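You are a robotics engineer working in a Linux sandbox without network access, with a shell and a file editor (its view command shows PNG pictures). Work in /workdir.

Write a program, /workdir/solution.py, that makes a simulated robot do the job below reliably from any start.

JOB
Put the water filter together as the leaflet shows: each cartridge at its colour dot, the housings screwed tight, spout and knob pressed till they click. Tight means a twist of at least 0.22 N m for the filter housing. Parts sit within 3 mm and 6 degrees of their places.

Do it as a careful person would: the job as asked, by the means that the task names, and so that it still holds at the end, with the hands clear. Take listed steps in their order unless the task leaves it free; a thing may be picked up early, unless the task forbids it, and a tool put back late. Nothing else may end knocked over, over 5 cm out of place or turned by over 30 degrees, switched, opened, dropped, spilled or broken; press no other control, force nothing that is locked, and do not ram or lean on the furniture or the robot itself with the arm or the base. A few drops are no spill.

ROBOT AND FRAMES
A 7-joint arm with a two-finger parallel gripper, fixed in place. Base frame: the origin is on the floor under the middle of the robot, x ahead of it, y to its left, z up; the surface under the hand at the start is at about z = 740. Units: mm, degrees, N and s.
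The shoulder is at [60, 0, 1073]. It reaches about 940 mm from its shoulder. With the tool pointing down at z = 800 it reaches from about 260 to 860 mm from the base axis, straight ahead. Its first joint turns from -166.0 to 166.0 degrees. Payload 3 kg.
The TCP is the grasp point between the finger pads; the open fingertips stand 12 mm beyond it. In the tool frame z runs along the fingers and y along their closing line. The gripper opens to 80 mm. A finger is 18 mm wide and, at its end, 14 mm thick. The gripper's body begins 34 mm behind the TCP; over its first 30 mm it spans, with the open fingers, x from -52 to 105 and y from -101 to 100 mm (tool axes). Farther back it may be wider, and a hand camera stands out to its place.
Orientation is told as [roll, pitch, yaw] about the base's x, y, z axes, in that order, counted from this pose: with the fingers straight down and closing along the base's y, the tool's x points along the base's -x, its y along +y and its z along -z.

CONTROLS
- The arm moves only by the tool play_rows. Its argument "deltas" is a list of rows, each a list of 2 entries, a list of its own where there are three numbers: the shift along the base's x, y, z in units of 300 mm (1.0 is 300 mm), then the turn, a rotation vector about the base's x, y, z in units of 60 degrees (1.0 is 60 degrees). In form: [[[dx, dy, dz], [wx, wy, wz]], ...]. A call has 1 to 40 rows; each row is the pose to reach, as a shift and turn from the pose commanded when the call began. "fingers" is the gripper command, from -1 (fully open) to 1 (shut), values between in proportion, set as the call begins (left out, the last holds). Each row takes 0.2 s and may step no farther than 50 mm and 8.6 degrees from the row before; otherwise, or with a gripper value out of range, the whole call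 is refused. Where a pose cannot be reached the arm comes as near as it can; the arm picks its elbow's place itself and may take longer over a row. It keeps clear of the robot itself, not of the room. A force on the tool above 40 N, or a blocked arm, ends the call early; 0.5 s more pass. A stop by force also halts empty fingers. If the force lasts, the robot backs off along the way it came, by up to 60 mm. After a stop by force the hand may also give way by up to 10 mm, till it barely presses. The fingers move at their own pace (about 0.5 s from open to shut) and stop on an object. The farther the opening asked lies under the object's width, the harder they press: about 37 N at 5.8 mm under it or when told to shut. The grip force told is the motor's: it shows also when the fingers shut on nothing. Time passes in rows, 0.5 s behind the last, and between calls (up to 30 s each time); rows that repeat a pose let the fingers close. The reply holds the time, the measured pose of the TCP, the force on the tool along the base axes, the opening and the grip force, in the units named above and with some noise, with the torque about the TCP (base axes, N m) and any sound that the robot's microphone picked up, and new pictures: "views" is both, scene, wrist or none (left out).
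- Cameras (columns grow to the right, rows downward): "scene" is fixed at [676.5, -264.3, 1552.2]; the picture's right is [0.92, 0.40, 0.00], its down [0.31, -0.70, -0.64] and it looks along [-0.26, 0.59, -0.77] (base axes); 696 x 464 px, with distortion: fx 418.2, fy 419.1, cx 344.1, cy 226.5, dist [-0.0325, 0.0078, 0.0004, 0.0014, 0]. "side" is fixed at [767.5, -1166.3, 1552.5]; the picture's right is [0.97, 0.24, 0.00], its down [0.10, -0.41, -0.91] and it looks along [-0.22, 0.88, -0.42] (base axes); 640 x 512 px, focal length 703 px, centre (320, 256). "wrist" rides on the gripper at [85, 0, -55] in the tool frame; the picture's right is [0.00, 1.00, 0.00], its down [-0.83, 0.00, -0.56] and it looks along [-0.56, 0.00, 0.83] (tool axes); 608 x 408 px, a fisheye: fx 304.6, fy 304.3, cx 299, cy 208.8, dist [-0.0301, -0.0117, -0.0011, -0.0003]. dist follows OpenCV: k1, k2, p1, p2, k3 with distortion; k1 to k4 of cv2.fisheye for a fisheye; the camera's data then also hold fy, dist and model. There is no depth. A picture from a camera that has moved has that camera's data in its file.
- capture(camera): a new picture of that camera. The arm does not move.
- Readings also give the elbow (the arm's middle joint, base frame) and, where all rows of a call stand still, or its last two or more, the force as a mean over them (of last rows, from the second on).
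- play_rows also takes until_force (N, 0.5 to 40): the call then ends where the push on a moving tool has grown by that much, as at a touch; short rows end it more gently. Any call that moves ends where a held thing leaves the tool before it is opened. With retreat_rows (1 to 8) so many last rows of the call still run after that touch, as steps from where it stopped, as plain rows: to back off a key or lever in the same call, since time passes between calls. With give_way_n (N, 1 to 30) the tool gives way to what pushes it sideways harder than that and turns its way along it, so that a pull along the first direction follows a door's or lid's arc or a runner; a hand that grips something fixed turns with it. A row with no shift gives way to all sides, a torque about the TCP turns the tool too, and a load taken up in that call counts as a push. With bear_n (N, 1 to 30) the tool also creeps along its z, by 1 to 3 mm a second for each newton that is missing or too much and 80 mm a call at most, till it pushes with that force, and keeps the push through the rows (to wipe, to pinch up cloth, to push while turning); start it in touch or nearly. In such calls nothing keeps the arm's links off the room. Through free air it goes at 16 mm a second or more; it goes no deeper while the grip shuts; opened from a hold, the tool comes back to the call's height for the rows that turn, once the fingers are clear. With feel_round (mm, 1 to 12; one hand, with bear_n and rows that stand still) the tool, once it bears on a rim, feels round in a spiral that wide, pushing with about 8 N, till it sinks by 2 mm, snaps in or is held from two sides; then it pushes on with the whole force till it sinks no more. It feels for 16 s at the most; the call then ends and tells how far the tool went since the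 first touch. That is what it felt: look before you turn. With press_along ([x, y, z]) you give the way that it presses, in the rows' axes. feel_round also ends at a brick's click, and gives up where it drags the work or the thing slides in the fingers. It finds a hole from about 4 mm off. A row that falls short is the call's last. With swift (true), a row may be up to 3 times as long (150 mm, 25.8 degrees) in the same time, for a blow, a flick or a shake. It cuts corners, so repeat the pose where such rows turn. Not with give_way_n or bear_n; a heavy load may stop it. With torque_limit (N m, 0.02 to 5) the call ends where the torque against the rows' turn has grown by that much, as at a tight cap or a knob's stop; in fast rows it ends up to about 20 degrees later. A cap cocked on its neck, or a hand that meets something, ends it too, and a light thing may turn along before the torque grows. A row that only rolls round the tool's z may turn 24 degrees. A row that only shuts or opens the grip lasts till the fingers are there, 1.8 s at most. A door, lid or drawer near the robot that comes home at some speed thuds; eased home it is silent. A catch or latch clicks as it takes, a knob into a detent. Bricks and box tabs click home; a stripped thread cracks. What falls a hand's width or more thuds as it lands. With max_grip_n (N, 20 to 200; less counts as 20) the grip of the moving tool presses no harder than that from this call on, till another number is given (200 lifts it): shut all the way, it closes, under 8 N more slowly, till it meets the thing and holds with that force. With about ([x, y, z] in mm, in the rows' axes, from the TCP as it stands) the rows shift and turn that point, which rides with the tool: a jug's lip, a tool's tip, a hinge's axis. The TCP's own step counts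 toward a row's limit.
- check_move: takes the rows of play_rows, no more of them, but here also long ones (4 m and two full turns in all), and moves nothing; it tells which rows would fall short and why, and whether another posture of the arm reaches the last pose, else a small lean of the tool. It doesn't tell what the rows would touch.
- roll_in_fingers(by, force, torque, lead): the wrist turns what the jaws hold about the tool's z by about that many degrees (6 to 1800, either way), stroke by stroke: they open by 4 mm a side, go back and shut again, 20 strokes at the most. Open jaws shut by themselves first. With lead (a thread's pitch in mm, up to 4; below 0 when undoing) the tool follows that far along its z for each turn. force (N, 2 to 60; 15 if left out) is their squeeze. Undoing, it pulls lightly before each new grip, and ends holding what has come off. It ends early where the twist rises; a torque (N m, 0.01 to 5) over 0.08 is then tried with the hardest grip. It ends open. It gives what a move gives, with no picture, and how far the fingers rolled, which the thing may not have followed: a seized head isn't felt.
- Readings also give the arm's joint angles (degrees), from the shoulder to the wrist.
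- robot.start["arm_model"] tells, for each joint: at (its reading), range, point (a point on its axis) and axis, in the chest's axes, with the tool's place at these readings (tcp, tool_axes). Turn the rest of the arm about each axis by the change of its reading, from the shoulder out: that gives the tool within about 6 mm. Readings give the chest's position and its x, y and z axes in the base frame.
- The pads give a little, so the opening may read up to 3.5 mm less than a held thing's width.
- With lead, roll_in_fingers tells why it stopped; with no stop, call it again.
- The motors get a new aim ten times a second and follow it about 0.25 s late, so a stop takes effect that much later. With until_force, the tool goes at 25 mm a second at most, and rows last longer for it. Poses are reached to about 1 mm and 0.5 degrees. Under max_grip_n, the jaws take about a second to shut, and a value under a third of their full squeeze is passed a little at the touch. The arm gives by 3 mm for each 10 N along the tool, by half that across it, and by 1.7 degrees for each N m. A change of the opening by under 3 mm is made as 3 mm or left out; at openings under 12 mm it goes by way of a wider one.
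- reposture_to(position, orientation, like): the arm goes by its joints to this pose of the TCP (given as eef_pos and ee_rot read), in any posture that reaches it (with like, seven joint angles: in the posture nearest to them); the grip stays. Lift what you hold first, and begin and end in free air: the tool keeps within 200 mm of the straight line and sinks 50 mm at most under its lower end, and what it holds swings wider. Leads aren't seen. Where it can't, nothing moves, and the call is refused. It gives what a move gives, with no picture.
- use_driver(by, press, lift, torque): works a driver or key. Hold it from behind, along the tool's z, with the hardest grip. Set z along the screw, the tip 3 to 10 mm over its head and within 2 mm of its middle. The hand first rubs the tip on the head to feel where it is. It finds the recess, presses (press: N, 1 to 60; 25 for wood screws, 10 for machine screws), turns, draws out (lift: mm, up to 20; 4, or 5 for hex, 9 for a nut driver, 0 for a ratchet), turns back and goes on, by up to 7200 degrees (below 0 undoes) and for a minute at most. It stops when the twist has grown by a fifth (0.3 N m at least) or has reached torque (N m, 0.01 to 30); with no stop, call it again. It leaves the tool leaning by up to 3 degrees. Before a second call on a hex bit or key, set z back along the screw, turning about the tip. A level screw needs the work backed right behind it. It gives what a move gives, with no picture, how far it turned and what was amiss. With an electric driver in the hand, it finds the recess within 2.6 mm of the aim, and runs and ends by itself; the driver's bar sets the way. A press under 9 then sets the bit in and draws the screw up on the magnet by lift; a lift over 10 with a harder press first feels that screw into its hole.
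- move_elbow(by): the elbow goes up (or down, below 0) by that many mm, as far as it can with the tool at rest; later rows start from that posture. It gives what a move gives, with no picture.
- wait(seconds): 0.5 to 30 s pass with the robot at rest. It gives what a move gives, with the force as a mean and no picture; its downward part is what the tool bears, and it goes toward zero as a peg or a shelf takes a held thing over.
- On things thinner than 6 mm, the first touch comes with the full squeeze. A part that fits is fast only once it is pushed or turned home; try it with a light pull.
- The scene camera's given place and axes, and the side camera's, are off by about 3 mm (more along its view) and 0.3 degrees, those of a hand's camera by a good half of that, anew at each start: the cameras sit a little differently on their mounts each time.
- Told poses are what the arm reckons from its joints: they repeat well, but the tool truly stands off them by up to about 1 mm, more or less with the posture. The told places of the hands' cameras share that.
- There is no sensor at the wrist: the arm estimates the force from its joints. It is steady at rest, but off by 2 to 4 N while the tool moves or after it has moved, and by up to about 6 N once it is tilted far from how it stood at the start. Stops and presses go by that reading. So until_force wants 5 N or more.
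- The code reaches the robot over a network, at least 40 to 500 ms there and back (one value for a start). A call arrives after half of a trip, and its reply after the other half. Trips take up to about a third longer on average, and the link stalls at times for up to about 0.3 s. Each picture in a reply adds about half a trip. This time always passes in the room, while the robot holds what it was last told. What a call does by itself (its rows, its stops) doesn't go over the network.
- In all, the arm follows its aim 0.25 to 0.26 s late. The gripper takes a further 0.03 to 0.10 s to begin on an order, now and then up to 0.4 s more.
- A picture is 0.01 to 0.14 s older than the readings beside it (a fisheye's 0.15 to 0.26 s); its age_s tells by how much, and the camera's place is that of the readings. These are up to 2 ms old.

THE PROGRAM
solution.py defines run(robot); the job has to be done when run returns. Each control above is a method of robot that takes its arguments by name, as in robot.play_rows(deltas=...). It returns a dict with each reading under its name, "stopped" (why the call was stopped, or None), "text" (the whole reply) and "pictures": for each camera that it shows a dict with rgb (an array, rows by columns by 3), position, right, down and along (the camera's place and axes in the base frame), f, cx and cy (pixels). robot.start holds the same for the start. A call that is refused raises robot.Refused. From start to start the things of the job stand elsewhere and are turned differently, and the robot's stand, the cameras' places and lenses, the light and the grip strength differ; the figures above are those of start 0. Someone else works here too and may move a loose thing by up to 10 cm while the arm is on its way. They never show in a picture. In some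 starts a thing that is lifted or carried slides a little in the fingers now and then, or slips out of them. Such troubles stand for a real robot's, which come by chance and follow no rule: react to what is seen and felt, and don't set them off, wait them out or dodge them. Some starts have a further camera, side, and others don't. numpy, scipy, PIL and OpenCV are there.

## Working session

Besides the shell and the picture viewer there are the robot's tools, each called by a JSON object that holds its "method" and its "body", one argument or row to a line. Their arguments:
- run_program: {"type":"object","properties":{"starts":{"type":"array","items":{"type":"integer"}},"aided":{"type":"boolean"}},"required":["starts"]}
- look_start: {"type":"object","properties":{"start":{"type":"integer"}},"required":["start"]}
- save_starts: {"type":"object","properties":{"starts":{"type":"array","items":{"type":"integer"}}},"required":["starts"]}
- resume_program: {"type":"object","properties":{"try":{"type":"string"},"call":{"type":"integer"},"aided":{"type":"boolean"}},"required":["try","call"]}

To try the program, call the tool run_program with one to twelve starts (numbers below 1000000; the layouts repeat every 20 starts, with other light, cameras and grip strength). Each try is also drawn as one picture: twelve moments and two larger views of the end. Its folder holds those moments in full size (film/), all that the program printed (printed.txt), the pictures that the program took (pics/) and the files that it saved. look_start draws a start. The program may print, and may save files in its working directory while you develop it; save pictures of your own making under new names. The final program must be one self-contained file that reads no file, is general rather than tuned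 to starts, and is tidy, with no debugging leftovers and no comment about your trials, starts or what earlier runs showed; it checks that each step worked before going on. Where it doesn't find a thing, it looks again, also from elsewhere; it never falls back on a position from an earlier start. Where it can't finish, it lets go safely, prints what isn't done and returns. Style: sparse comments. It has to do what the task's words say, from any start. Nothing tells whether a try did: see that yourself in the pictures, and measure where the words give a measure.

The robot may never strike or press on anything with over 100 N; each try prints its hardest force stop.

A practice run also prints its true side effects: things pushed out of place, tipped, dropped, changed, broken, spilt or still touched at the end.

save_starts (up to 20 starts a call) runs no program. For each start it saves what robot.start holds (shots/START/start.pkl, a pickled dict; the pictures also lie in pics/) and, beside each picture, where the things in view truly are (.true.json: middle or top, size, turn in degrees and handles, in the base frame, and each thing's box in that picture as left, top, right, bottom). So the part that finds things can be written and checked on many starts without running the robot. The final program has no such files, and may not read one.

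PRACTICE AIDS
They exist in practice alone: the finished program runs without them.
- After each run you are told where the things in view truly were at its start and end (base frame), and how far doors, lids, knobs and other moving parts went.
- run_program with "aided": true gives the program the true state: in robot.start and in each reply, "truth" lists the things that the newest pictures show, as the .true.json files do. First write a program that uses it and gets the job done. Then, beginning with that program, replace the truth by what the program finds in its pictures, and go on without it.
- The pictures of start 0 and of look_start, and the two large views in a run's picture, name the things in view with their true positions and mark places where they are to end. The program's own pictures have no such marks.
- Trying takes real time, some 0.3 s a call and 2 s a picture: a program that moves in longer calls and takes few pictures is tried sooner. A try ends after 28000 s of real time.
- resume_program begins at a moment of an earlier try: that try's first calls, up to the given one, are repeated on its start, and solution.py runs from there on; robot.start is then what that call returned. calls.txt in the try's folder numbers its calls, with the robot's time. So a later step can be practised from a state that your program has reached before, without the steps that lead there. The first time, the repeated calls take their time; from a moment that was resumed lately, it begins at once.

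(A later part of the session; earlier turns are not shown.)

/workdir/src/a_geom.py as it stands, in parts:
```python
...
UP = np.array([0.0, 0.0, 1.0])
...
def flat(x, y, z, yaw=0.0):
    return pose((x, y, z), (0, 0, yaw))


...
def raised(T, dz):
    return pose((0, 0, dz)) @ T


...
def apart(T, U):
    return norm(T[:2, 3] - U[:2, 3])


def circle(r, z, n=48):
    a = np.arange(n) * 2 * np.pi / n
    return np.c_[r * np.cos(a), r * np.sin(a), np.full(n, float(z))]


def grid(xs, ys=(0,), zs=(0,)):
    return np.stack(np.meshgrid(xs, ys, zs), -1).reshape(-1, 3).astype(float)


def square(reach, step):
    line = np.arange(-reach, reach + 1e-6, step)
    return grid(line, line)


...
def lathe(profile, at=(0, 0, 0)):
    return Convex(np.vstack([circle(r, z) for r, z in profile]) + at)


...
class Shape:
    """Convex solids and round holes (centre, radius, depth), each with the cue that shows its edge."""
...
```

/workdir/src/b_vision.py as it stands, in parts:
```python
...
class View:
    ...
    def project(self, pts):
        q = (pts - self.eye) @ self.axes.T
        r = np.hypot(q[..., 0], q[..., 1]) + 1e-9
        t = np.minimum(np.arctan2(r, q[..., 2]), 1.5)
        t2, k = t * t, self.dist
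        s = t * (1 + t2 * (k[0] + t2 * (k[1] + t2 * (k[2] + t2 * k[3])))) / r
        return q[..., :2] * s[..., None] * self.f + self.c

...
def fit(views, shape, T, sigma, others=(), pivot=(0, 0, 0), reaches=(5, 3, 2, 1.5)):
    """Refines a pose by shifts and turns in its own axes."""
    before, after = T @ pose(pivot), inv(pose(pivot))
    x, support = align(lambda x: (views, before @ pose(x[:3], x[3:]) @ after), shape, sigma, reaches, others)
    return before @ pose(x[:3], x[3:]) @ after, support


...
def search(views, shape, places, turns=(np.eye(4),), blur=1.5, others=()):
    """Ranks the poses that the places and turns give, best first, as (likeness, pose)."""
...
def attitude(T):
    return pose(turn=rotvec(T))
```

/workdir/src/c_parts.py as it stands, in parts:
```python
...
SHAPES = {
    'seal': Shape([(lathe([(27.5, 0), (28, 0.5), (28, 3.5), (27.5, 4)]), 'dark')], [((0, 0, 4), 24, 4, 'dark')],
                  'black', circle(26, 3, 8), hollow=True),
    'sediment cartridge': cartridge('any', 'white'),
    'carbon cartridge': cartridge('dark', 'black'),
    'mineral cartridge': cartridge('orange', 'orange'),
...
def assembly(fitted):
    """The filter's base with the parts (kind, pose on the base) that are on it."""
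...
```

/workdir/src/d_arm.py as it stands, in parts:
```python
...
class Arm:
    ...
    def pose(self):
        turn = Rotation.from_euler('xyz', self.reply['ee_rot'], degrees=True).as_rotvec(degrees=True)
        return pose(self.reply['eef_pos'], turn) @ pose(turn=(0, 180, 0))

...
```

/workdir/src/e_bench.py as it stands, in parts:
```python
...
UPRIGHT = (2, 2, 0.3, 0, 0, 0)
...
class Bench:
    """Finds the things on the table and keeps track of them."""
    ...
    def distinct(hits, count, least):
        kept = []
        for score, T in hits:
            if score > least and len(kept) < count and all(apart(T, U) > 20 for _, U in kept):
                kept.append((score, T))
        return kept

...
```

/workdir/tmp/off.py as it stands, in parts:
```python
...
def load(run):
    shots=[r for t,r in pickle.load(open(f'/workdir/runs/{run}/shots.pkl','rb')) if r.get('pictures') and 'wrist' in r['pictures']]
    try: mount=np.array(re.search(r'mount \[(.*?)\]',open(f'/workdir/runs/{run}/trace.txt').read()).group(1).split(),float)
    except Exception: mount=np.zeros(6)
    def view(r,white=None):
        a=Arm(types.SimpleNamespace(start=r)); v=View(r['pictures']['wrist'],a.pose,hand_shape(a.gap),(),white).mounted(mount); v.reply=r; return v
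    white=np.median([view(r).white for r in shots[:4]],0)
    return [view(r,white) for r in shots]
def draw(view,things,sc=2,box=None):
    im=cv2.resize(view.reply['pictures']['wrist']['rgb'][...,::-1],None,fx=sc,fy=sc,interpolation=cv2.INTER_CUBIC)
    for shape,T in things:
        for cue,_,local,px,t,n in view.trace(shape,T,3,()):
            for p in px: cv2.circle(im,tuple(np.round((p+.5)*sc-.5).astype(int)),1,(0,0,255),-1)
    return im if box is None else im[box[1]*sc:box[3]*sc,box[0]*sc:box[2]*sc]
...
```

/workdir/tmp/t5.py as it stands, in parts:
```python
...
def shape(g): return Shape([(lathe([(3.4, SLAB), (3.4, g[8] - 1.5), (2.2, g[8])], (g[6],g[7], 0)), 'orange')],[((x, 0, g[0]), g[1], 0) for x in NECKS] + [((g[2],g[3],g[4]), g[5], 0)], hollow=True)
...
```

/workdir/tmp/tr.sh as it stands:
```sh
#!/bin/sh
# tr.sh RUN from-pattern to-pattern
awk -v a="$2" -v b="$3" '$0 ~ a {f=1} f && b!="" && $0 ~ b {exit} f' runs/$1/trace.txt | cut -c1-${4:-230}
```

```bash
cd /workdir; tmp/tr.sh 025_start11 '>> install knob' '' 170 | grep -v 'search' | cut -d' ' -f1,3- | sed 's/ j7.*[0-9]$//'
```

```text
>> knob (143.1, -26.65) cpu 43
>> knob cpu 43
>> knob cpu 43
641 3   [563.3, 292.3, 1000.0] [0.0, 0.1, 23.7] F [-1.6, 0.0, -0.9] M -0.2 gap 64.2 0.0
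642 10  g80 [737.6, 47.9, 999.8] [0.1, 0.1, 10.0] F [-2.2, 1.2, 0.3] M -0.06 gap 80.0 0.0
643 85 [737.5, 48.2, 1000.0] [0.1, 0.1, 10.0]
  fit knob [737.2 49.1 744.0|0.0 0.0 0] moved [0.1 0.5 -0.0|0.0 0.0 0] sup 0.61 err [2.2, 0.1, 0.5] tilt 0
  fit trim ring [690.7 3.1 744.0|0.0 0.0 0] moved [0.9 0.7 -0.0|0.0 0.0 0] sup 0.87 err [1.7, -0.9, -0.0] tilt 0
  fit spout [843.9 148.9 746.0|0.0 0.0 -135] moved [2.3 -0.1 0.0|0.0 0.0 0] sup 0.58 err [2.3, 0.3, 0.0] tilt 0
644 14 {'until': 8} g35 [736.2, 48.3, 798.1] [0.1, 0.0, 10.0] F [-1.8, 0.2, 1.0] M 0.0 gap 35.0 0.2
645 86 [736.1, 48.3, 798.1] [0.1, 0.1, 10.0]
  fit knob [735.8 49.1 743.9|0.0 0.0 0] moved [0.3 0.4 -0.1|0.0 0.0 0] sup 0.71 err [0.8, 0.1, 0.4] tilt 0
646 2 {'until': 8}  [736.1, 49.2, 779.1] [0.0, -0.4, 10.0] F [-2.2, 0.6, 1.1] M -0.04 gap 35.0 0.1
647 8 {'until': 8}  [735.9, 49.1, 759.3] [-0.4, 0.2, 10.0] F [-2.5, 0.6, 1.4] M -0.05 gap 35.0 0.1
648 6  g0 [735.9, 49.1, 759.2] [-0.4, 0.2, 10.0] F [-2.3, 0.6, 1.3] M -0.04 gap 25.1 35.1
649 8   [735.9, 49.0, 784.5] [-0.4, 0.2, 10.0] F [-2.5, 0.0, -1.0] M 0.09 gap 25.1 35.5
>> knob (143.1, -26.65) cpu 44
>> knob (143.1, -26.65) cpu 44
650 10   [735.5, 48.8, 1000.0] [-0.4, 0.2, 9.9] F [-2.4, 0.8, -0.2] M 0.12 gap 25.1 34.5
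651 16   [615.1, 215.1, 1000.2] [0.0, -0.2, 113.7] F [-2.4, 0.1, -0.4] M 0.05 gap 25.1 35.6
652 87 [615.0, 215.1, 1000.2] [-0.5, 0.0, 114.1]
  fit knob [615.9 214.3 984.2|0.0 -0.3 114] moved [-1.0 -0.6 -0.6|-0.1 0.0 0] sup 0.89 err [0.9, -0.7, -0.3] tilt 0
  fit knob [616.4 213.0 984.9|-1.5 3.0 114] moved [0.6 -0.4 0.1|-0.4 0.0 0] sup 0.89 err [1.4, -2.0, 0.4] tilt 0
  fit base [524.0 330.1 740.0|0.0 0.0 -42] moved [-1.7 2.1 0.0|0.0 0.0 -1] sup 0.73 err [0.4, 0.0, 0.0] tilt 0
653 12 {'until': 8}  [612.1, 216.3, 832.5] [-0.4, 0.3, 113.3] F [-1.7, 0.7, 0.5] M -0.1 gap 25.1 35.1
654 88 [612.1, 216.2, 832.6] [-0.4, 0.3, 113.3]
  fit knob [612.9 215.4 817.2|0.0 -0.1 113] moved [0.2 0.1 0.6|-0.1 -0.0 -0] sup 0.88 err [0.9, -0.6, -0.3] tilt 0
  fit knob [612.0 217.1 816.3|2.3 -5.3 113] moved [-0.5 0.2 0.8|0.2 0.0 -0] sup 0.88 err [0.0, 1.1, -1.2] tilt 0
  fit base [523.1 328.7 740.0|0.0 0.0 -41] moved [-0.5 -0.9 0.0|0.0 0.0 1] sup 0.94 err [-0.6, -1.3, 0.0] tilt 0
655 3 {'until': 8}  [612.5, 215.0, 802.7] [-0.3, 0.3, 113.3] F [-2.0, 0.5, 0.8] M 0.02 gap 25.1 35.4
656 17 {'until': 7}  [612.1, 214.9, 787.0] [-0.2, 0.5, 113.6] F [-1.6, 0.6, 0.6] M 0.01 gap 25.1 34.7
657 7 {'bear_': 7}  [612.2, 215.4, 786.5] [-0.3, 0.6, 113.6] F [-1.7, 0.7, 6.0] M -0.01 gap 25.1 34.8
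>> knob (143.1, -26.65) cpu 44
658 7 {'bear_': 6}  [612.2, 215.3, 786.7] [-0.3, 0.5, 113.6] F [-1.9, 1.1, 5.9] M 0.01 gap 25.1 35.3
659 7 {'bear_': 10}  [612.4, 215.2, 786.6] [-0.4, 0.6, 113.6] F [-3.2, 0.4, 10.1] M 0.0 gap 25.1 35.0
660 7 {'bear_': 14}  [612.4, 215.1, 786.6] [-0.4, 0.5, 113.6] F [-4.6, 1.2, 14.3] M 0.0 gap 25.1 35.2
661 7 {'bear_': 18}  [612.4, 215.2, 786.5] [-0.4, 0.6, 113.6] F [-6.4, -1.2, 19.3] M 0.01 gap 25.1 35.1
662 4 {'bear_': 1}  [611.9, 214.8, 786.6] [-0.2, 0.5, 113.6] F [-1.6, 3.0, 0.3] M 0.0 gap 25.1 34.7
>> cpu 44
663 3  g34.2 [611.9, 214.8, 786.6] [-0.2, 0.5, 113.6] F [-2.0, 1.7, -0.2] M 0.0 gap 34.1 0.1
>> knob (143.1, -26.65) cpu 44
664 3   [611.7, 214.8, 828.8] [-0.2, 0.5, 113.6] F [-1.7, 0.5, -0.3] M -0.07 gap 34.1 0.0
665 2  g3 [613.1, 214.6, 828.7] [0.1, -0.1, 118.9] F [-2.1, 0.7, 0.2] M 0.01 gap 2.2 0.1
666 2 {'until': 8}  [613.5, 214.2, 817.3] [0.1, -0.1, 118.8] F [-1.0, 0.4, 0.7] M 0.07 gap 2.2 0.0
667 2   [613.5, 214.2, 817.4] [0.1, -0.1, 118.8] F [-1.1, 0.2, 0.8] M 0.08 gap 2.2 0.1
668 2   [612.4, 214.2, 817.3] [0.1, -0.1, 118.8] F [-1.4, 0.0, 0.8] M 0.08 gap 2.2 0.0
669 2   [612.3, 214.2, 817.2] [0.1, -0.1, 118.8] F [-1.1, 0.2, 0.9] M 0.09 gap 2.2 0.1
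670 2   [613.4, 214.0, 817.1] [0.1, -0.1, 118.8] F [-1.4, 0.5, 0.5] M 0.09 gap 2.2 0.0
671 13 {'until': 6}  [612.7, 214.3, 803.8] [-0.1, 0.5, 118.9] F [-0.9, 0.2, -0.2] M 0.04 gap 2.2 0.1
672 7 {'bear_': 6}  [613.5, 214.7, 802.3] [-0.1, 0.5, 118.9] F [-3.3, -0.3, 6.6] M 0.01 gap 2.2 0.4
673 7 {'bear_': 6}  [613.5, 214.8, 802.3] [-0.1, 0.5, 118.9] F [-2.2, -0.2, 5.3] M 0.01 gap 2.2 0.0
674 7 {'bear_': 10}  [613.5, 214.8, 802.2] [-0.1, 0.5, 118.9] F [-4.5, -0.9, 11.5] M 0.01 gap 2.2 0.2
675 7 {'bear_': 14}  [613.4, 214.8, 802.2] [-0.2, 0.6, 118.8] F [-3.0, -1.3, 12.9] M 0.02 gap 2.2 0.5
676 7 {'bear_': 18}  [613.5, 214.8, 802.1] [-0.2, 0.6, 118.8] F [-4.8, -1.9, 17.5] M 0.01 gap 2.2 0.5
677 7 {'bear_': 22}  [612.9, 214.7, 801.1] [-0.1, 0.3, 118.5] F [-9.5, -3.2, 22.8] M -0.03 gap 2.5 1.0 j7 -84.5 HEARD snap
678 4 {'bear_': 1}  [612.9, 214.6, 801.3] [-0.1, 0.3, 118.5] F [-1.7, 0.1, 1.0] M 0.01 gap 2.2 0.0
>> knob (143.1, -26.65) cpu 44
679 3   [612.6, 214.7, 844.4] [-0.1, 0.3, 118.5] F [-1.2, 0.8, -0.7] M -0.07 gap 2.2 0.1
680 89 [612.7, 214.8, 844.4] [-0.1, 0.3, 118.5]
  fit knob [612.4 214.8 768.2|0.3 -0.0 -131] moved [-0.0 -0.7 -1.3|-0.2 0.2 0] sup 0.72 err [0.4, -0.2, -2.3] tilt 0
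  SEAT knob [-0.0 -0.7 -2.3|-0.2 0.2 0]
>> trim ring (135.1, 20.25) cpu 44
>> trim ring cpu 44
>> trim ring cpu 44
681 8   [613.0, 214.5, 1000.5] [-0.1, 0.3, 118.5] F [-1.7, 0.4, 0.1] M -0.12 gap 2.2 0.0
682 17  g80 [690.8, 3.4, 999.4] [-0.1, -7.9, 20.0] F [-2.1, 1.3, -0.3] M -0.11 gap 80.0 0.0
683 90 [690.7, 3.5, 999.5] [-0.1, -7.9, 20.0]
  fit trim ring [690.4 3.0 744.0|0.0 0.0 0] moved [0.7 0.6 -0.0|0.0 0.0 0] sup 1.00 err [1.4, -1.0, -0.0] tilt 0
684 14 {'until': 8} g44 [690.3, 3.4, 794.0] [-0.1, -7.9, 20.1] F [-1.0, 0.9, -0.4] M 0.03 gap 44.0 0.1
685 91 [690.3, 3.3, 794.1] [-0.1, -7.9, 20.1]
  fit trim ring [690.0 3.1 743.9|0.0 0.0 0] moved [0.4 0.0 -0.1|0.0 0.0 0] sup 1.00 err [1.0, -0.9, -0.1] tilt 0
686 2 {'until': 8}  [690.1, 2.8, 775.4] [0.3, -8.1, 20.0] F [-1.6, 0.5, 0.5] M 0.11 gap 44.0 0.1
687 8 {'until': 8}  [690.3, 3.6, 758.7] [-0.1, -7.9, 20.1] F [-0.5, 0.7, 0.6] M 0.09 gap 44.0 0.1
688 2   [690.3, 2.5, 758.7] [-0.1, -7.9, 20.1] F [-0.8, 0.5, 0.5] M 0.04 gap 44.0 0.0
689 2   [689.2, 3.8, 759.0] [-0.1, -7.9, 20.1] F [-1.9, 1.1, -0.5] M 0.0 gap 44.0 0.0
690 2   [690.4, 2.7, 758.8] [-0.1, -7.9, 20.1] F [-1.9, 1.3, 0.2] M 0.04 gap 44.0 0.2
691 2   [690.4, 2.7, 758.9] [-0.1, -7.9, 20.1] F [-2.3, 1.2, 0.3] M 0.02 gap 44.0 0.0
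692 6  g0 [690.4, 2.8, 758.9] [-0.1, -7.9, 20.1] F [-2.1, 1.0, 0.3] M 0.03 gap 34.7 35.0
693 8   [689.6, 2.7, 783.8] [-0.1, -7.9, 20.1] F [-3.2, -0.3, -0.3] M -0.04 gap 34.7 34.8
>> trim ring (135.1, 20.25) cpu 45
>> trim ring (135.1, 20.25) cpu 45
694 10   [689.6, 3.7, 999.4] [-0.1, -7.9, 20.1] F [-2.0, -0.4, -0.4] M -0.07 gap 34.7 34.5
695 13   [662.4, 134.4, 1000.6] [-0.2, -8.2, 105.5] F [-1.4, 1.6, 0.3] M -0.02 gap 34.7 35.4
696 12   [637.8, 256.0, 999.4] [0.1, -7.8, -176.2] F [-1.9, 0.2, -0.7] M 0.08 gap 34.7 34.7
697 92 [637.8, 255.7, 999.5] [0.1, -7.8, -176.3]
  fit trim ring [639.4 255.3 984.8|1.5 0.2 -176] moved [-1.3 -0.0 0.3|-1.6 0.1 0] sup 0.47 err [0.4, -0.7, -0.2] tilt 0
  fit trim ring [634.0 255.1 977.7|-12.1 -0.4 -176] moved [1.2 -0.1 0.3|0.1 -0.2 0] sup 0.42 err [-5.0, -0.9, -7.3] tilt 0
  fit base [524.0 329.6 740.0|0.0 0.0 -42] moved [0.8 0.5 0.0|0.0 0.0 -0] sup 0.81 err [0.4, -0.5, 0.0] tilt 0
698 11 {'until': 8}  [637.2, 255.1, 841.6] [-0.4, -6.3, -176.3] F [-1.0, 0.4, 0.7] M 0.15 gap 34.7 35.1
699 93 [637.2, 255.1, 841.7] [-0.4, -6.3, -176.3]
  fit trim ring [639.6 255.0 826.7|0.2 -0.2 -176] moved [-0.4 -0.1 -0.4|-0.1 -0.2 -0] sup 0.42 err [1.6, 0.0, -0.3] tilt 2
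  fit trim ring [646.2 255.6 812.5|-8.2 -0.9 -176] moved [-0.5 -0.2 -0.5|0.3 -0.0 0] sup 0.36 err [8.2, 0.6, -14.5] tilt 2
  fit base [524.2 329.1 740.0|0.0 0.0 -41] moved [-0.6 1.5 0.0|0.0 0.0 -1] sup 0.82 err [0.6, -0.9, 0.0] tilt 0
700 3 {'until': 8}  [635.8, 255.7, 812.2] [0.1, -6.3, -176.3] F [-2.5, 0.4, -0.6] M 0.1 gap 34.7 34.9
701 2   [637.0, 254.7, 812.2] [0.1, -6.3, -176.3] F [-1.8, 1.1, -1.0] M 0.08 gap 34.7 34.9
702 2   [636.9, 255.5, 812.2] [0.1, -6.3, -176.3] F [-2.2, 0.1, 0.0] M 0.09 gap 34.7 34.5
703 2   [635.9, 255.6, 812.2] [0.1, -6.3, -176.3] F [-1.1, 0.4, 0.1] M 0.11 gap 34.7 35.4
704 2   [636.9, 254.6, 811.8] [0.1, -6.3, -176.3] F [-2.5, -0.3, 0.0] M 0.02 gap 34.7 35.6
705 25 {'until': 7}  [636.2, 255.0, 786.1] [-0.2, -6.1, -176.3] F [-1.4, 0.8, -0.3] M 0.14 gap 34.7 35.3
706 7 {'bear_': 7}  [637.1, 255.3, 784.9] [-0.1, -6.0, -176.3] F [-1.1, 0.6, 6.7] M 0.14 gap 34.7 35.1
>> trim ring (135.1, 20.25) cpu 45
707 7 {'bear_': 6}  [637.0, 255.3, 784.9] [-0.1, -5.9, -176.3] F [-1.3, 0.4, 6.9] M 0.15 gap 34.7 34.3
708 7 {'bear_': 10}  [637.1, 255.3, 784.9] [-0.1, -5.9, -176.3] F [-2.4, -0.1, 9.0] M 0.1 gap 34.7 34.6
709 7 {'bear_': 14}  [637.1, 255.3, 784.8] [-0.2, -5.9, -176.2] F [-5.3, -1.7, 15.2] M 0.11 gap 34.7 34.4
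710 4 {'bear_': 1}  [636.1, 255.1, 784.6] [-0.2, -6.1, -176.3] F [-2.3, 0.6, 1.2] M 0.12 gap 34.7 34.6
>> cpu 45
711 3  g44 [636.1, 255.1, 784.6] [-0.2, -6.1, -176.3] F [-2.1, 0.4, 0.8] M 0.13 gap 44.6 0.0
>> trim ring (135.1, 20.25) cpu 45
712 3   [635.8, 255.2, 837.8] [-0.2, -6.1, -176.3] F [-2.1, 0.7, -0.8] M 0.0 gap 44.6 0.0
713 94 [635.8, 255.2, 837.6] [-0.2, -6.1, -176.3]
  fit trim ring [637.3 258.2 768.6|0.3 -0.2 -131] moved [1.1 0.7 0.6|-0.0 0.3 0] sup 0.43 err [0.3, 3.2, -1.4] tilt 0
  SEAT trim ring [-1.3 -3.4 -1.4|-0.0 0.3 0]
>> spout (135.1, 20.25) cpu 45
>> spout cpu 45
>> spout cpu 45
714 8   [635.7, 255.0, 999.8] [-0.2, -6.1, -176.3] F [-2.1, -0.2, 0.0] M -0.06 gap 44.6 0.0
715 22  g80 [842.1, 147.6, 999.9] [-0.1, -14.8, 45.2] F [-2.0, 1.0, 0.0] M -0.02 gap 79.7 0.0
716 95 [842.1, 147.5, 999.9] [-0.1, -14.8, 45.2]
  fit spout [841.3 147.4 746.0|0.0 0.0 -135] moved [-1.1 -0.1 0.0|0.0 0.0 0] sup 0.60 err [-0.3, -1.2, 0.0] tilt 0
717 6 {'until': 8} g26 [842.9, 147.2, 943.8] [-0.1, -14.8, 44.9] F [-2.1, 0.8, 2.4] M -0.04 gap 26.0 0.0
718 96 [842.9, 147.2, 943.7] [-0.1, -14.8, 44.9]
  fit spout [843.8 149.0 746.0|0.0 0.0 -135] moved [0.3 0.3 0.0|0.0 0.0 -0] sup 0.58 err [2.1, 0.4, 0.0] tilt 0
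719 2 {'until': 8}  [842.3, 147.4, 925.1] [0.2, -15.2, 44.3] F [-1.6, 0.3, 1.0] M -0.06 gap 26.0 0.2
720 14 {'until': 8}  [842.2, 147.9, 883.7] [-0.1, -14.9, 44.9] F [-3.3, -0.4, 1.2] M -0.09 gap 26.0 0.1
721 6  g0 [843.2, 147.9, 883.5] [-0.1, -14.9, 44.9] F [-1.8, -0.3, 1.1] M -0.09 gap 9.9 35.4
722 8   [842.7, 148.0, 909.1] [-0.1, -14.9, 44.9] F [-1.6, -0.3, -0.9] M -0.02 gap 9.9 35.0
>> spout (135.1, 20.25) cpu 45
>> spout (135.1, 20.25) cpu 45
723 8   [842.8, 147.9, 1063.0] [-0.1, -14.9, 44.9] F [-1.4, 0.9, -0.8] M -0.13 gap 9.9 34.6
724 9   [638.3, 254.4, 1062.5] [0.0, -15.0, 48.8] F [-1.2, -0.2, -1.4] M -0.26 gap 9.9 35.1
725 97 [638.5, 254.2, 1062.5] [0.0, -15.0, 48.8]
  fit spout [638.0 253.8 924.3|0.7 0.7 -131] moved [2.1 0.5 -0.7|-1.1 -0.1 -0] sup 0.64 err [-0.0, -0.4, -0.7] tilt 1
  fit spout [638.8 254.9 920.9|1.3 1.2 -132] moved [-0.9 0.4 0.2|0.1 0.1 -1] sup 0.77 err [0.8, 0.7, -4.1] tilt 1
  fit base [523.7 330.0 740.0|0.0 0.0 -42] moved [-0.2 1.0 0.0|0.0 0.0 -0] sup 0.78 err [0.1, -0.1, 0.0] tilt 0
726 8 {'until': 8}  [634.7, 251.8, 968.9] [-0.4, -16.8, 48.9] F [-2.0, 0.0, 0.5] M -0.11 gap 9.9 35.0
727 98 [634.7, 251.7, 968.9] [-0.4, -16.8, 48.9]
  fit spout [638.4 255.1 827.9|-0.2 -0.6 -133] moved [0.2 -0.2 0.6|0.5 0.4 -1] sup 0.80 err [3.4, 2.9, -3.1] tilt 2
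  fit spout [638.6 255.1 828.4|-1.0 -1.2 -132] moved [0.5 -0.0 0.0|-0.5 0.2 -0] sup 0.73 err [3.6, 2.9, -2.6] tilt 2
  fit base [523.7 329.5 740.0|0.0 0.0 -42] moved [-1.1 1.1 0.0|0.0 0.0 -0] sup 0.79 err [0.0, -0.5, 0.0] tilt 0
728 3 {'until': 8}  [635.0, 252.2, 937.7] [-0.8, -16.5, 50.0] F [-1.4, 0.0, 0.1] M 0.07 gap 9.9 34.6
729 2   [634.1, 252.1, 937.5] [-0.8, -16.5, 50.0] F [-2.1, 0.2, 0.2] M 0.0 gap 9.9 35.0
730 20 {'until': 7}  [635.1, 253.2, 919.1] [-0.4, -16.2, 49.9] F [-0.9, 0.4, -0.3] M 0.05 gap 9.9 34.9
731 7 {'bear_': 7}  [635.1, 253.2, 914.7] [-0.6, -16.2, 50.0] F [-1.2, 0.3, 6.8] M -0.02 gap 9.9 34.6
>> spout (135.1, 20.25) cpu 46
732 7 {'bear_': 6}  [635.5, 253.3, 914.8] [-0.5, -16.1, 49.9] F [-3.5, 2.1, 4.5] M -0.09 gap 9.9 34.5
733 7 {'bear_': 10}  [635.3, 253.4, 914.6] [-0.6, -16.2, 50.0] F [-2.0, 1.7, 9.1] M -0.07 gap 9.9 35.2
734 7 {'bear_': 14}  [635.5, 253.5, 914.5] [-0.6, -16.3, 50.0] F [-2.3, 1.6, 12.9] M -0.07 gap 9.9 34.6
735 7 {'bear_': 18}  [636.3, 253.5, 914.3] [-0.6, -16.2, 50.0] F [-3.4, 1.1, 18.2] M -0.07 gap 9.9 34.8
736 7 {'bear_': 22}  [638.1, 255.6, 913.6] [-0.7, -16.4, 50.1] F [3.9, 6.3, 21.3] M -0.1 gap 9.9 34.9 j7 -32.3 HEARD snap
737 4 {'bear_': 1}  [637.5, 254.9, 913.9] [-0.5, -16.6, 50.1] F [5.1, 5.7, 0.5] M -0.1 gap 9.9 35.3
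>> cpu 46
738 3  g19.1 [638.3, 256.0, 913.8] [-0.5, -16.2, 50.1] F [-2.9, 0.9, 1.1] M -0.05 gap 18.9 0.0
>> spout (135.1, 20.25) cpu 46
739 6   [634.8, 253.2, 992.7] [-0.5, -16.3, 50.0] F [-1.2, 1.5, 0.0] M -0.24 gap 18.9 0.0
740 99 [634.7, 253.2, 992.4] [-0.5, -16.2, 50.0]
  fit spout [640.3 256.3 772.7|0.2 0.3 -133] moved [0.5 1.5 -1.3|-0.3 -0.1 -2] sup 0.60 err [2.5, 1.9, -3.3] tilt 0
  SEAT spout [-2.8 0.6 -3.3|-0.3 -0.1 -2]
741 3   [635.0, 253.2, 1050.0] [-0.5, -16.2, 50.1] F [-2.0, 0.6, 0.3] M -0.24 gap 18.9 0.1
```

```bash
cd /workdir; grep -B14 '!! trouble in fasten the cap' runs/025_start17/trace.txt | cut -c1-140; cat >> tmp/off.py <<'E'
KIND = {'housing seal': 'seal', 'cartridge cap': 'cap', 'filter housing': 'housing', 'valve knob': 'knob', 'spout trim ring': 'trim ring', 'swivel spout': 'spout', 'water filter base': 'base'}
def truths(view,kind):
    out=[]
    for t in view.reply.get('truth') or []:
        if KIND.get(t['name'],t['name'])==kind:
            U=flat(*t['centre'],t['yaw'])
            out.append(U @ pose((0, -8, -27)) if kind == 'base' else U @ pose((0, 23.5, -82)) @ flat(0,0,0,-90) if kind == 'spout' else raised(U, -SHAPES[kind].height / 2))
    return out
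def sheet(ims,cols):
    h=max(i.shape[0] for i in ims);w=max(i.shape[1] for i in ims)
    ims=[cv2.copyMakeBorder(i,0,h-i.shape[0],0,w-i.shape[1],0) for i in ims]
    while len(ims)%cols: ims.append(ims[0]*0)
    cv2.imwrite('/workdir/tmp/a.jpg',np.vstack([np.hstack(ims[k:k+cols]) for k in range(0,len(ims),cols)]),[1,92])
def crop(view,things,p,half,sc):
    c=view.project(np.array(p,float)).round().astype(int); x=np.clip(c[0],half,608-half);y=np.clip(c[1],half,408-half)
    return draw(view,things,sc,(x-half,y-half,x+half,y+half))
E
cat > tmp/t7.py <<'E'
from off import *
ims=[]
for run,idx in (('025_start11',(91,92,93,94)),('025_start17',None)):
    V=load(run)
    if idx is None:
        idx=[i for i,v in enumerate(V) if truths(v,'trim ring') and apart(truths(v,'trim ring')[0],v.tool)<6][1:5]
    for i in idx:
        T=truths(V[i],'trim ring')[0]; ims.append(crop(V[i],[],T[:3,3]+6*UP,62,3))
sheet(ims,4)
E
cd tmp; python t7.py
```

```text
343 684.2 2 {'until': 8}  [388.6, 91.3, 899.0] [0.2, -0.4, 1.4] F [-0.2, -0.4, 1.4] M 0.18 gap 3.8 0.1 j7 -1.7
344 685.1 2   [390.1, 90.4, 899.4] [0.2, -0.4, 1.4] F [-1.2, 1.1, 1.8] M 0.06 gap 3.8 0.1 j7 -1.8
345 686.1 2   [390.0, 90.4, 899.4] [0.2, -0.4, 1.4] F [-1.1, 1.2, 1.7] M 0.06 gap 3.8 0.0 j7 -1.8
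346 687.0 2   [390.0, 90.4, 899.4] [0.2, -0.4, 1.4] F [-1.1, 1.2, 1.6] M 0.06 gap 3.8 0.0 j7 -1.8
347 688.0 2   [389.4, 89.6, 899.4] [0.2, -0.4, 1.4] F [-0.7, 0.8, 1.1] M 0.04 gap 3.8 0.0 j7 -1.9
348 690.9 12 {'until': 6}  [389.2, 90.6, 886.6] [-0.3, -0.1, 1.9] F [-0.5, 1.2, 2.3] M 0.18 gap 3.8 0.0 j7 -0.7
349 692.9 7 {'bear_': 6}  [389.5, 90.7, 886.4] [-0.2, -0.1, 1.9] F [-0.9, 1.5, 5.4] M 0.16 gap 3.8 0.0 j7 -0.7
350 694.8 7 {'bear_': 10}  [389.7, 90.8, 886.3] [-0.2, -0.1, 1.9] F [-2.5, 1.4, 9.1] M 0.17 gap 3.8 0.0 j7 -0.6
351 696.8 7 {'bear_': 14}  [389.8, 90.9, 886.3] [-0.2, -0.1, 1.9] F [-4.0, 0.7, 14.0] M 0.15 gap 3.8 0.0 j7 -0.6
352 698.7 7 {'bear_': 18}  [389.9, 90.7, 886.3] [-0.2, -0.1, 1.9] F [-4.5, 2.5, 17.0] M 0.13 gap 3.8 0.0 j7 -0.7
353 700.6 7 {'bear_': 22}  [389.9, 90.8, 886.2] [-0.2, -0.2, 1.9] F [-3.9, 1.2, 22.0] M 0.13 gap 3.8 0.0 j7 -0.6
354 702.6 7 {'bear_': 26}  [390.3, 91.0, 886.2] [-0.2, -0.1, 1.9] F [-7.3, -0.1, 25.8] M 0.13 gap 3.8 0.2 j7 -0.5
355 704.5 7 {'bear_': 30}  [390.1, 91.0, 886.2] [-0.2, -0.2, 1.9] F [-6.4, 0.0, 30.7] M 0.13 gap 3.8 0.1 j7 -0.5
356 705.9 4 {'bear_': 1}  [389.5, 90.6, 887.6] [-0.3, -0.1, 1.9] F [-0.4, 0.9, 1.4] M 0.1 gap 3.8 0.0 j7 -0.6
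!! trouble in fasten the cap does not go home
```

View /workdir/tmp/a.jpg

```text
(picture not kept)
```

```bash
cd /workdir; cat > tmp/t7.py <<'E'
from off import *
body=lathe([(17.8, 0), (17.8, 7.8), (14.2, 12)])
var={'bore':SHAPES['trim ring'],
 'any3':Shape([(body,None)],[((0,0,12),11.6,0,'any'),((0,0,12),14.2,0,'any'),((0,0,7.8),17.8,0,'any')],'grey',circle(13,12,6)),
 'any3s':Shape([(body,'any')],[((0,0,12),11.6,0,'any'),((0,0,12),14.2,0,'any'),((0,0,7.8),17.8,0,'any')],'grey',circle(13,12,6)),
 'mix':Shape([(body,None)],[((0,0,12),11.6,0,'light'),((0,0,12),14.2,0,'any'),((0,0,7.8),17.8,0,'any')],'grey',circle(13,12,6))}
ims=[]
for run in ('025_start11','025_start17'):
    V=load(run)
    idx=[i for i,v in enumerate(V) if truths(v,'trim ring') and apart(truths(v,'trim ring')[0],v.tool)<6][:5]
    for i in idx:
        T=truths(V[i],'trim ring')[0]; oth=[(assembly([]),b) for b in truths(V[i],'base')]
        line=f'{run} {i}'
        for n,sh in var.items():
            sh.colour=None
            s,U=search([V[i]],sh,T[:3,3]+grid(np.arange(-6,6.1,1),np.arange(-6,6.1,1),np.arange(-3,12) if i!=idx[0] else (0,)),[attitude(T)],1.5,oth)[0]
            U,sup=fit([V[i]],sh,U,(1,1,1.5,1,1,0),oth)
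            line+=f' | {n} {s:.2f} {sup:.2f} {(U[:3,3]-T[:3,3]).round(1)} {np.degrees(np.arccos(U[2,2])):.1f}'
            if n=='any3s' and i!=idx[0]: ims.append(crop(V[i],[(sh,U)],T[:3,3]+6*UP,62,3))
        print(line)
    T=truths(V[10],'trim ring')[0]
    for n,sh in var.items():
        sh.colour='grey'
        h=Bench.distinct(search(V[10:12],sh,T[:3,3]+square(240,3)+(1,1.3,0)),6,0)
        print(n,[(round(float(s),2),round(fit(V[10:12],sh,U,UPRIGHT,reaches=(3,2,1.5))[1],2),round(apart(T,U))) for s,U in h])
sheet(ims,4)
E
cd tmp; python t7.py
```

```text
025_start11 90 | bore 0.98 1.00 [ 1.6 -0.9 -0.6] 0.0 | any3 0.63 0.75 [ 1.1 -1.3  0.8] 0.2 | any3s 0.62 0.49 [ 3.4  5.8 -0.4] 0.3 | mix 0.64 0.75 [ 1.1 -1.3  0.8] 0.2
025_start11 91 | bore 0.99 1.00 [ 1.1 -0.9 -0.2] 0.1 | any3 0.72 0.87 [ 0.4 -1.2  0.5] 0.2 | any3s 0.66 0.79 [-0.3 -1.4  1.1] 0.4 | mix 0.72 0.87 [ 0.4 -1.2  0.5] 0.2
025_start11 92 | bore 0.48 0.24 [ 5.1  4.9 -2.5] 0.2 | any3 0.56 0.88 [ 2.1 -0.6  0.1] 0.4 | any3s 0.57 0.88 [ 2.3 -0.6  0.2] 0.4 | mix 0.37 0.68 [ 2.3 -0.5  0.2] 0.5
025_start11 93 | bore 0.49 0.18 [ 6.  -4.3 -0.6] 0.4 | any3 0.62 0.89 [ 1.   0.  -0.4] 1.1 | any3s 0.65 0.90 [1.8 0.  0.1] 1.4 | mix 0.37 0.72 [ 1.2 -0.  -0.3] 1.2
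025_start11 94 | bore 0.83 0.53 [5.5 1.3 1.9] 0.2 | any3 0.69 0.88 [2.5 0.  1.5] 0.3 | any3s 0.64 0.82 [2.3 0.  1.4] 0.7 | mix 0.56 0.75 [1.8 0.1 0.6] 0.5
bore [(0.97, 1.0, 2), (0.82, 0.46, 246), (0.81, 0.28, 233), (0.79, 0.56, 84), (0.78, 0.59, 245), (0.73, 0.22, 244)]
any3 [(0.73, 0.38, 72), (0.64, 0.68, 3), (0.45, 0.38, 248), (0.35, 0.11, 234), (0.33, 0.15, 223), (0.32, 0.21, 274)]
any3s [(0.75, 0.39, 72), (0.64, 0.64, 3), (0.43, 0.42, 248), (0.36, 0.13, 224), (0.33, 0.22, 47), (0.31, 0.22, 232)]
mix [(0.76, 0.36, 72), (0.64, 0.88, 2), (0.5, 0.41, 248), (0.41, 0.11, 234), (0.28, 0.31, 137), (0.28, 0.38, 246)]
025_start17 87 | bore 0.99 0.80 [-0.   0.   0.4] 0.2 | any3 0.61 0.76 [-0.2 -0.   0.6] 0.0 | any3s 0.59 0.68 [-0.1 -0.1  0.6] 0.1 | mix 0.62 0.76 [-0.2 -0.   0.6] 0.0
025_start17 88 | bore 0.99 1.00 [ 0.2  0.  -0.1] 0.1 | any3 0.73 0.86 [-0.4  0.2  0.5] 0.2 | any3s 0.68 0.78 [-0.7  0.4  0.7] 0.1 | mix 0.73 0.86 [-0.4  0.2  0.5] 0.2
025_start17 89 | bore 0.65 0.62 [ 2.7 -2.8  2.4] 0.8 | any3 0.44 0.82 [ 1.6 -1.7  1.2] 0.5 | any3s 0.48 0.81 [ 1.3 -1.5  1.1] 0.4 | mix 0.47 0.74 [ 1.6 -1.6  1.3] 0.6
025_start17 90 | bore 0.77 0.44 [-2.4  0.1 -0.6] 0.8 | any3 0.58 0.83 [ 0.8 -0.9 -0.2] 0.7 | any3s 0.64 0.86 [ 1.2 -1.1  0.1] 0.6 | mix 0.54 0.77 [ 0.1 -0.4 -0.6] 0.7
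025_start17 91 | bore 0.91 0.65 [ 2.7 -0.1 -0.2] 0.2 | any3 0.71 0.84 [ 0.3 -0.7  0.4] 0.3 | any3s 0.67 0.80 [ 0.2 -0.6  0.1] 0.6 | mix 0.64 0.77 [ 0.4 -0.8  0.6] 0.2
bore [(0.88, 0.2, 252), (0.85, 0.58, 82), (0.82, 1.0, 2), (0.75, 0.5, 244), (0.72, 0.57, 311), (0.71, 0.33, 218)]
any3 [(0.7, 0.35, 70), (0.65, 0.92, 2), (0.42, 0.39, 298), (0.41, 0.17, 251), (0.35, 0.29, 105), (0.32, 0.42, 241)]
any3s [(0.71, 0.38, 70), (0.66, 0.74, 4), (0.44, 0.41, 298), (0.36, 0.24, 248), (0.34, 0.19, 45), (0.34, 0.33, 108)]
mix [(0.77, 0.34, 70), (0.63, 0.95, 2), (0.46, 0.17, 251), (0.38, 0.4, 241), (0.36, 0.36, 298), (0.3, 0.35, 244)]
```

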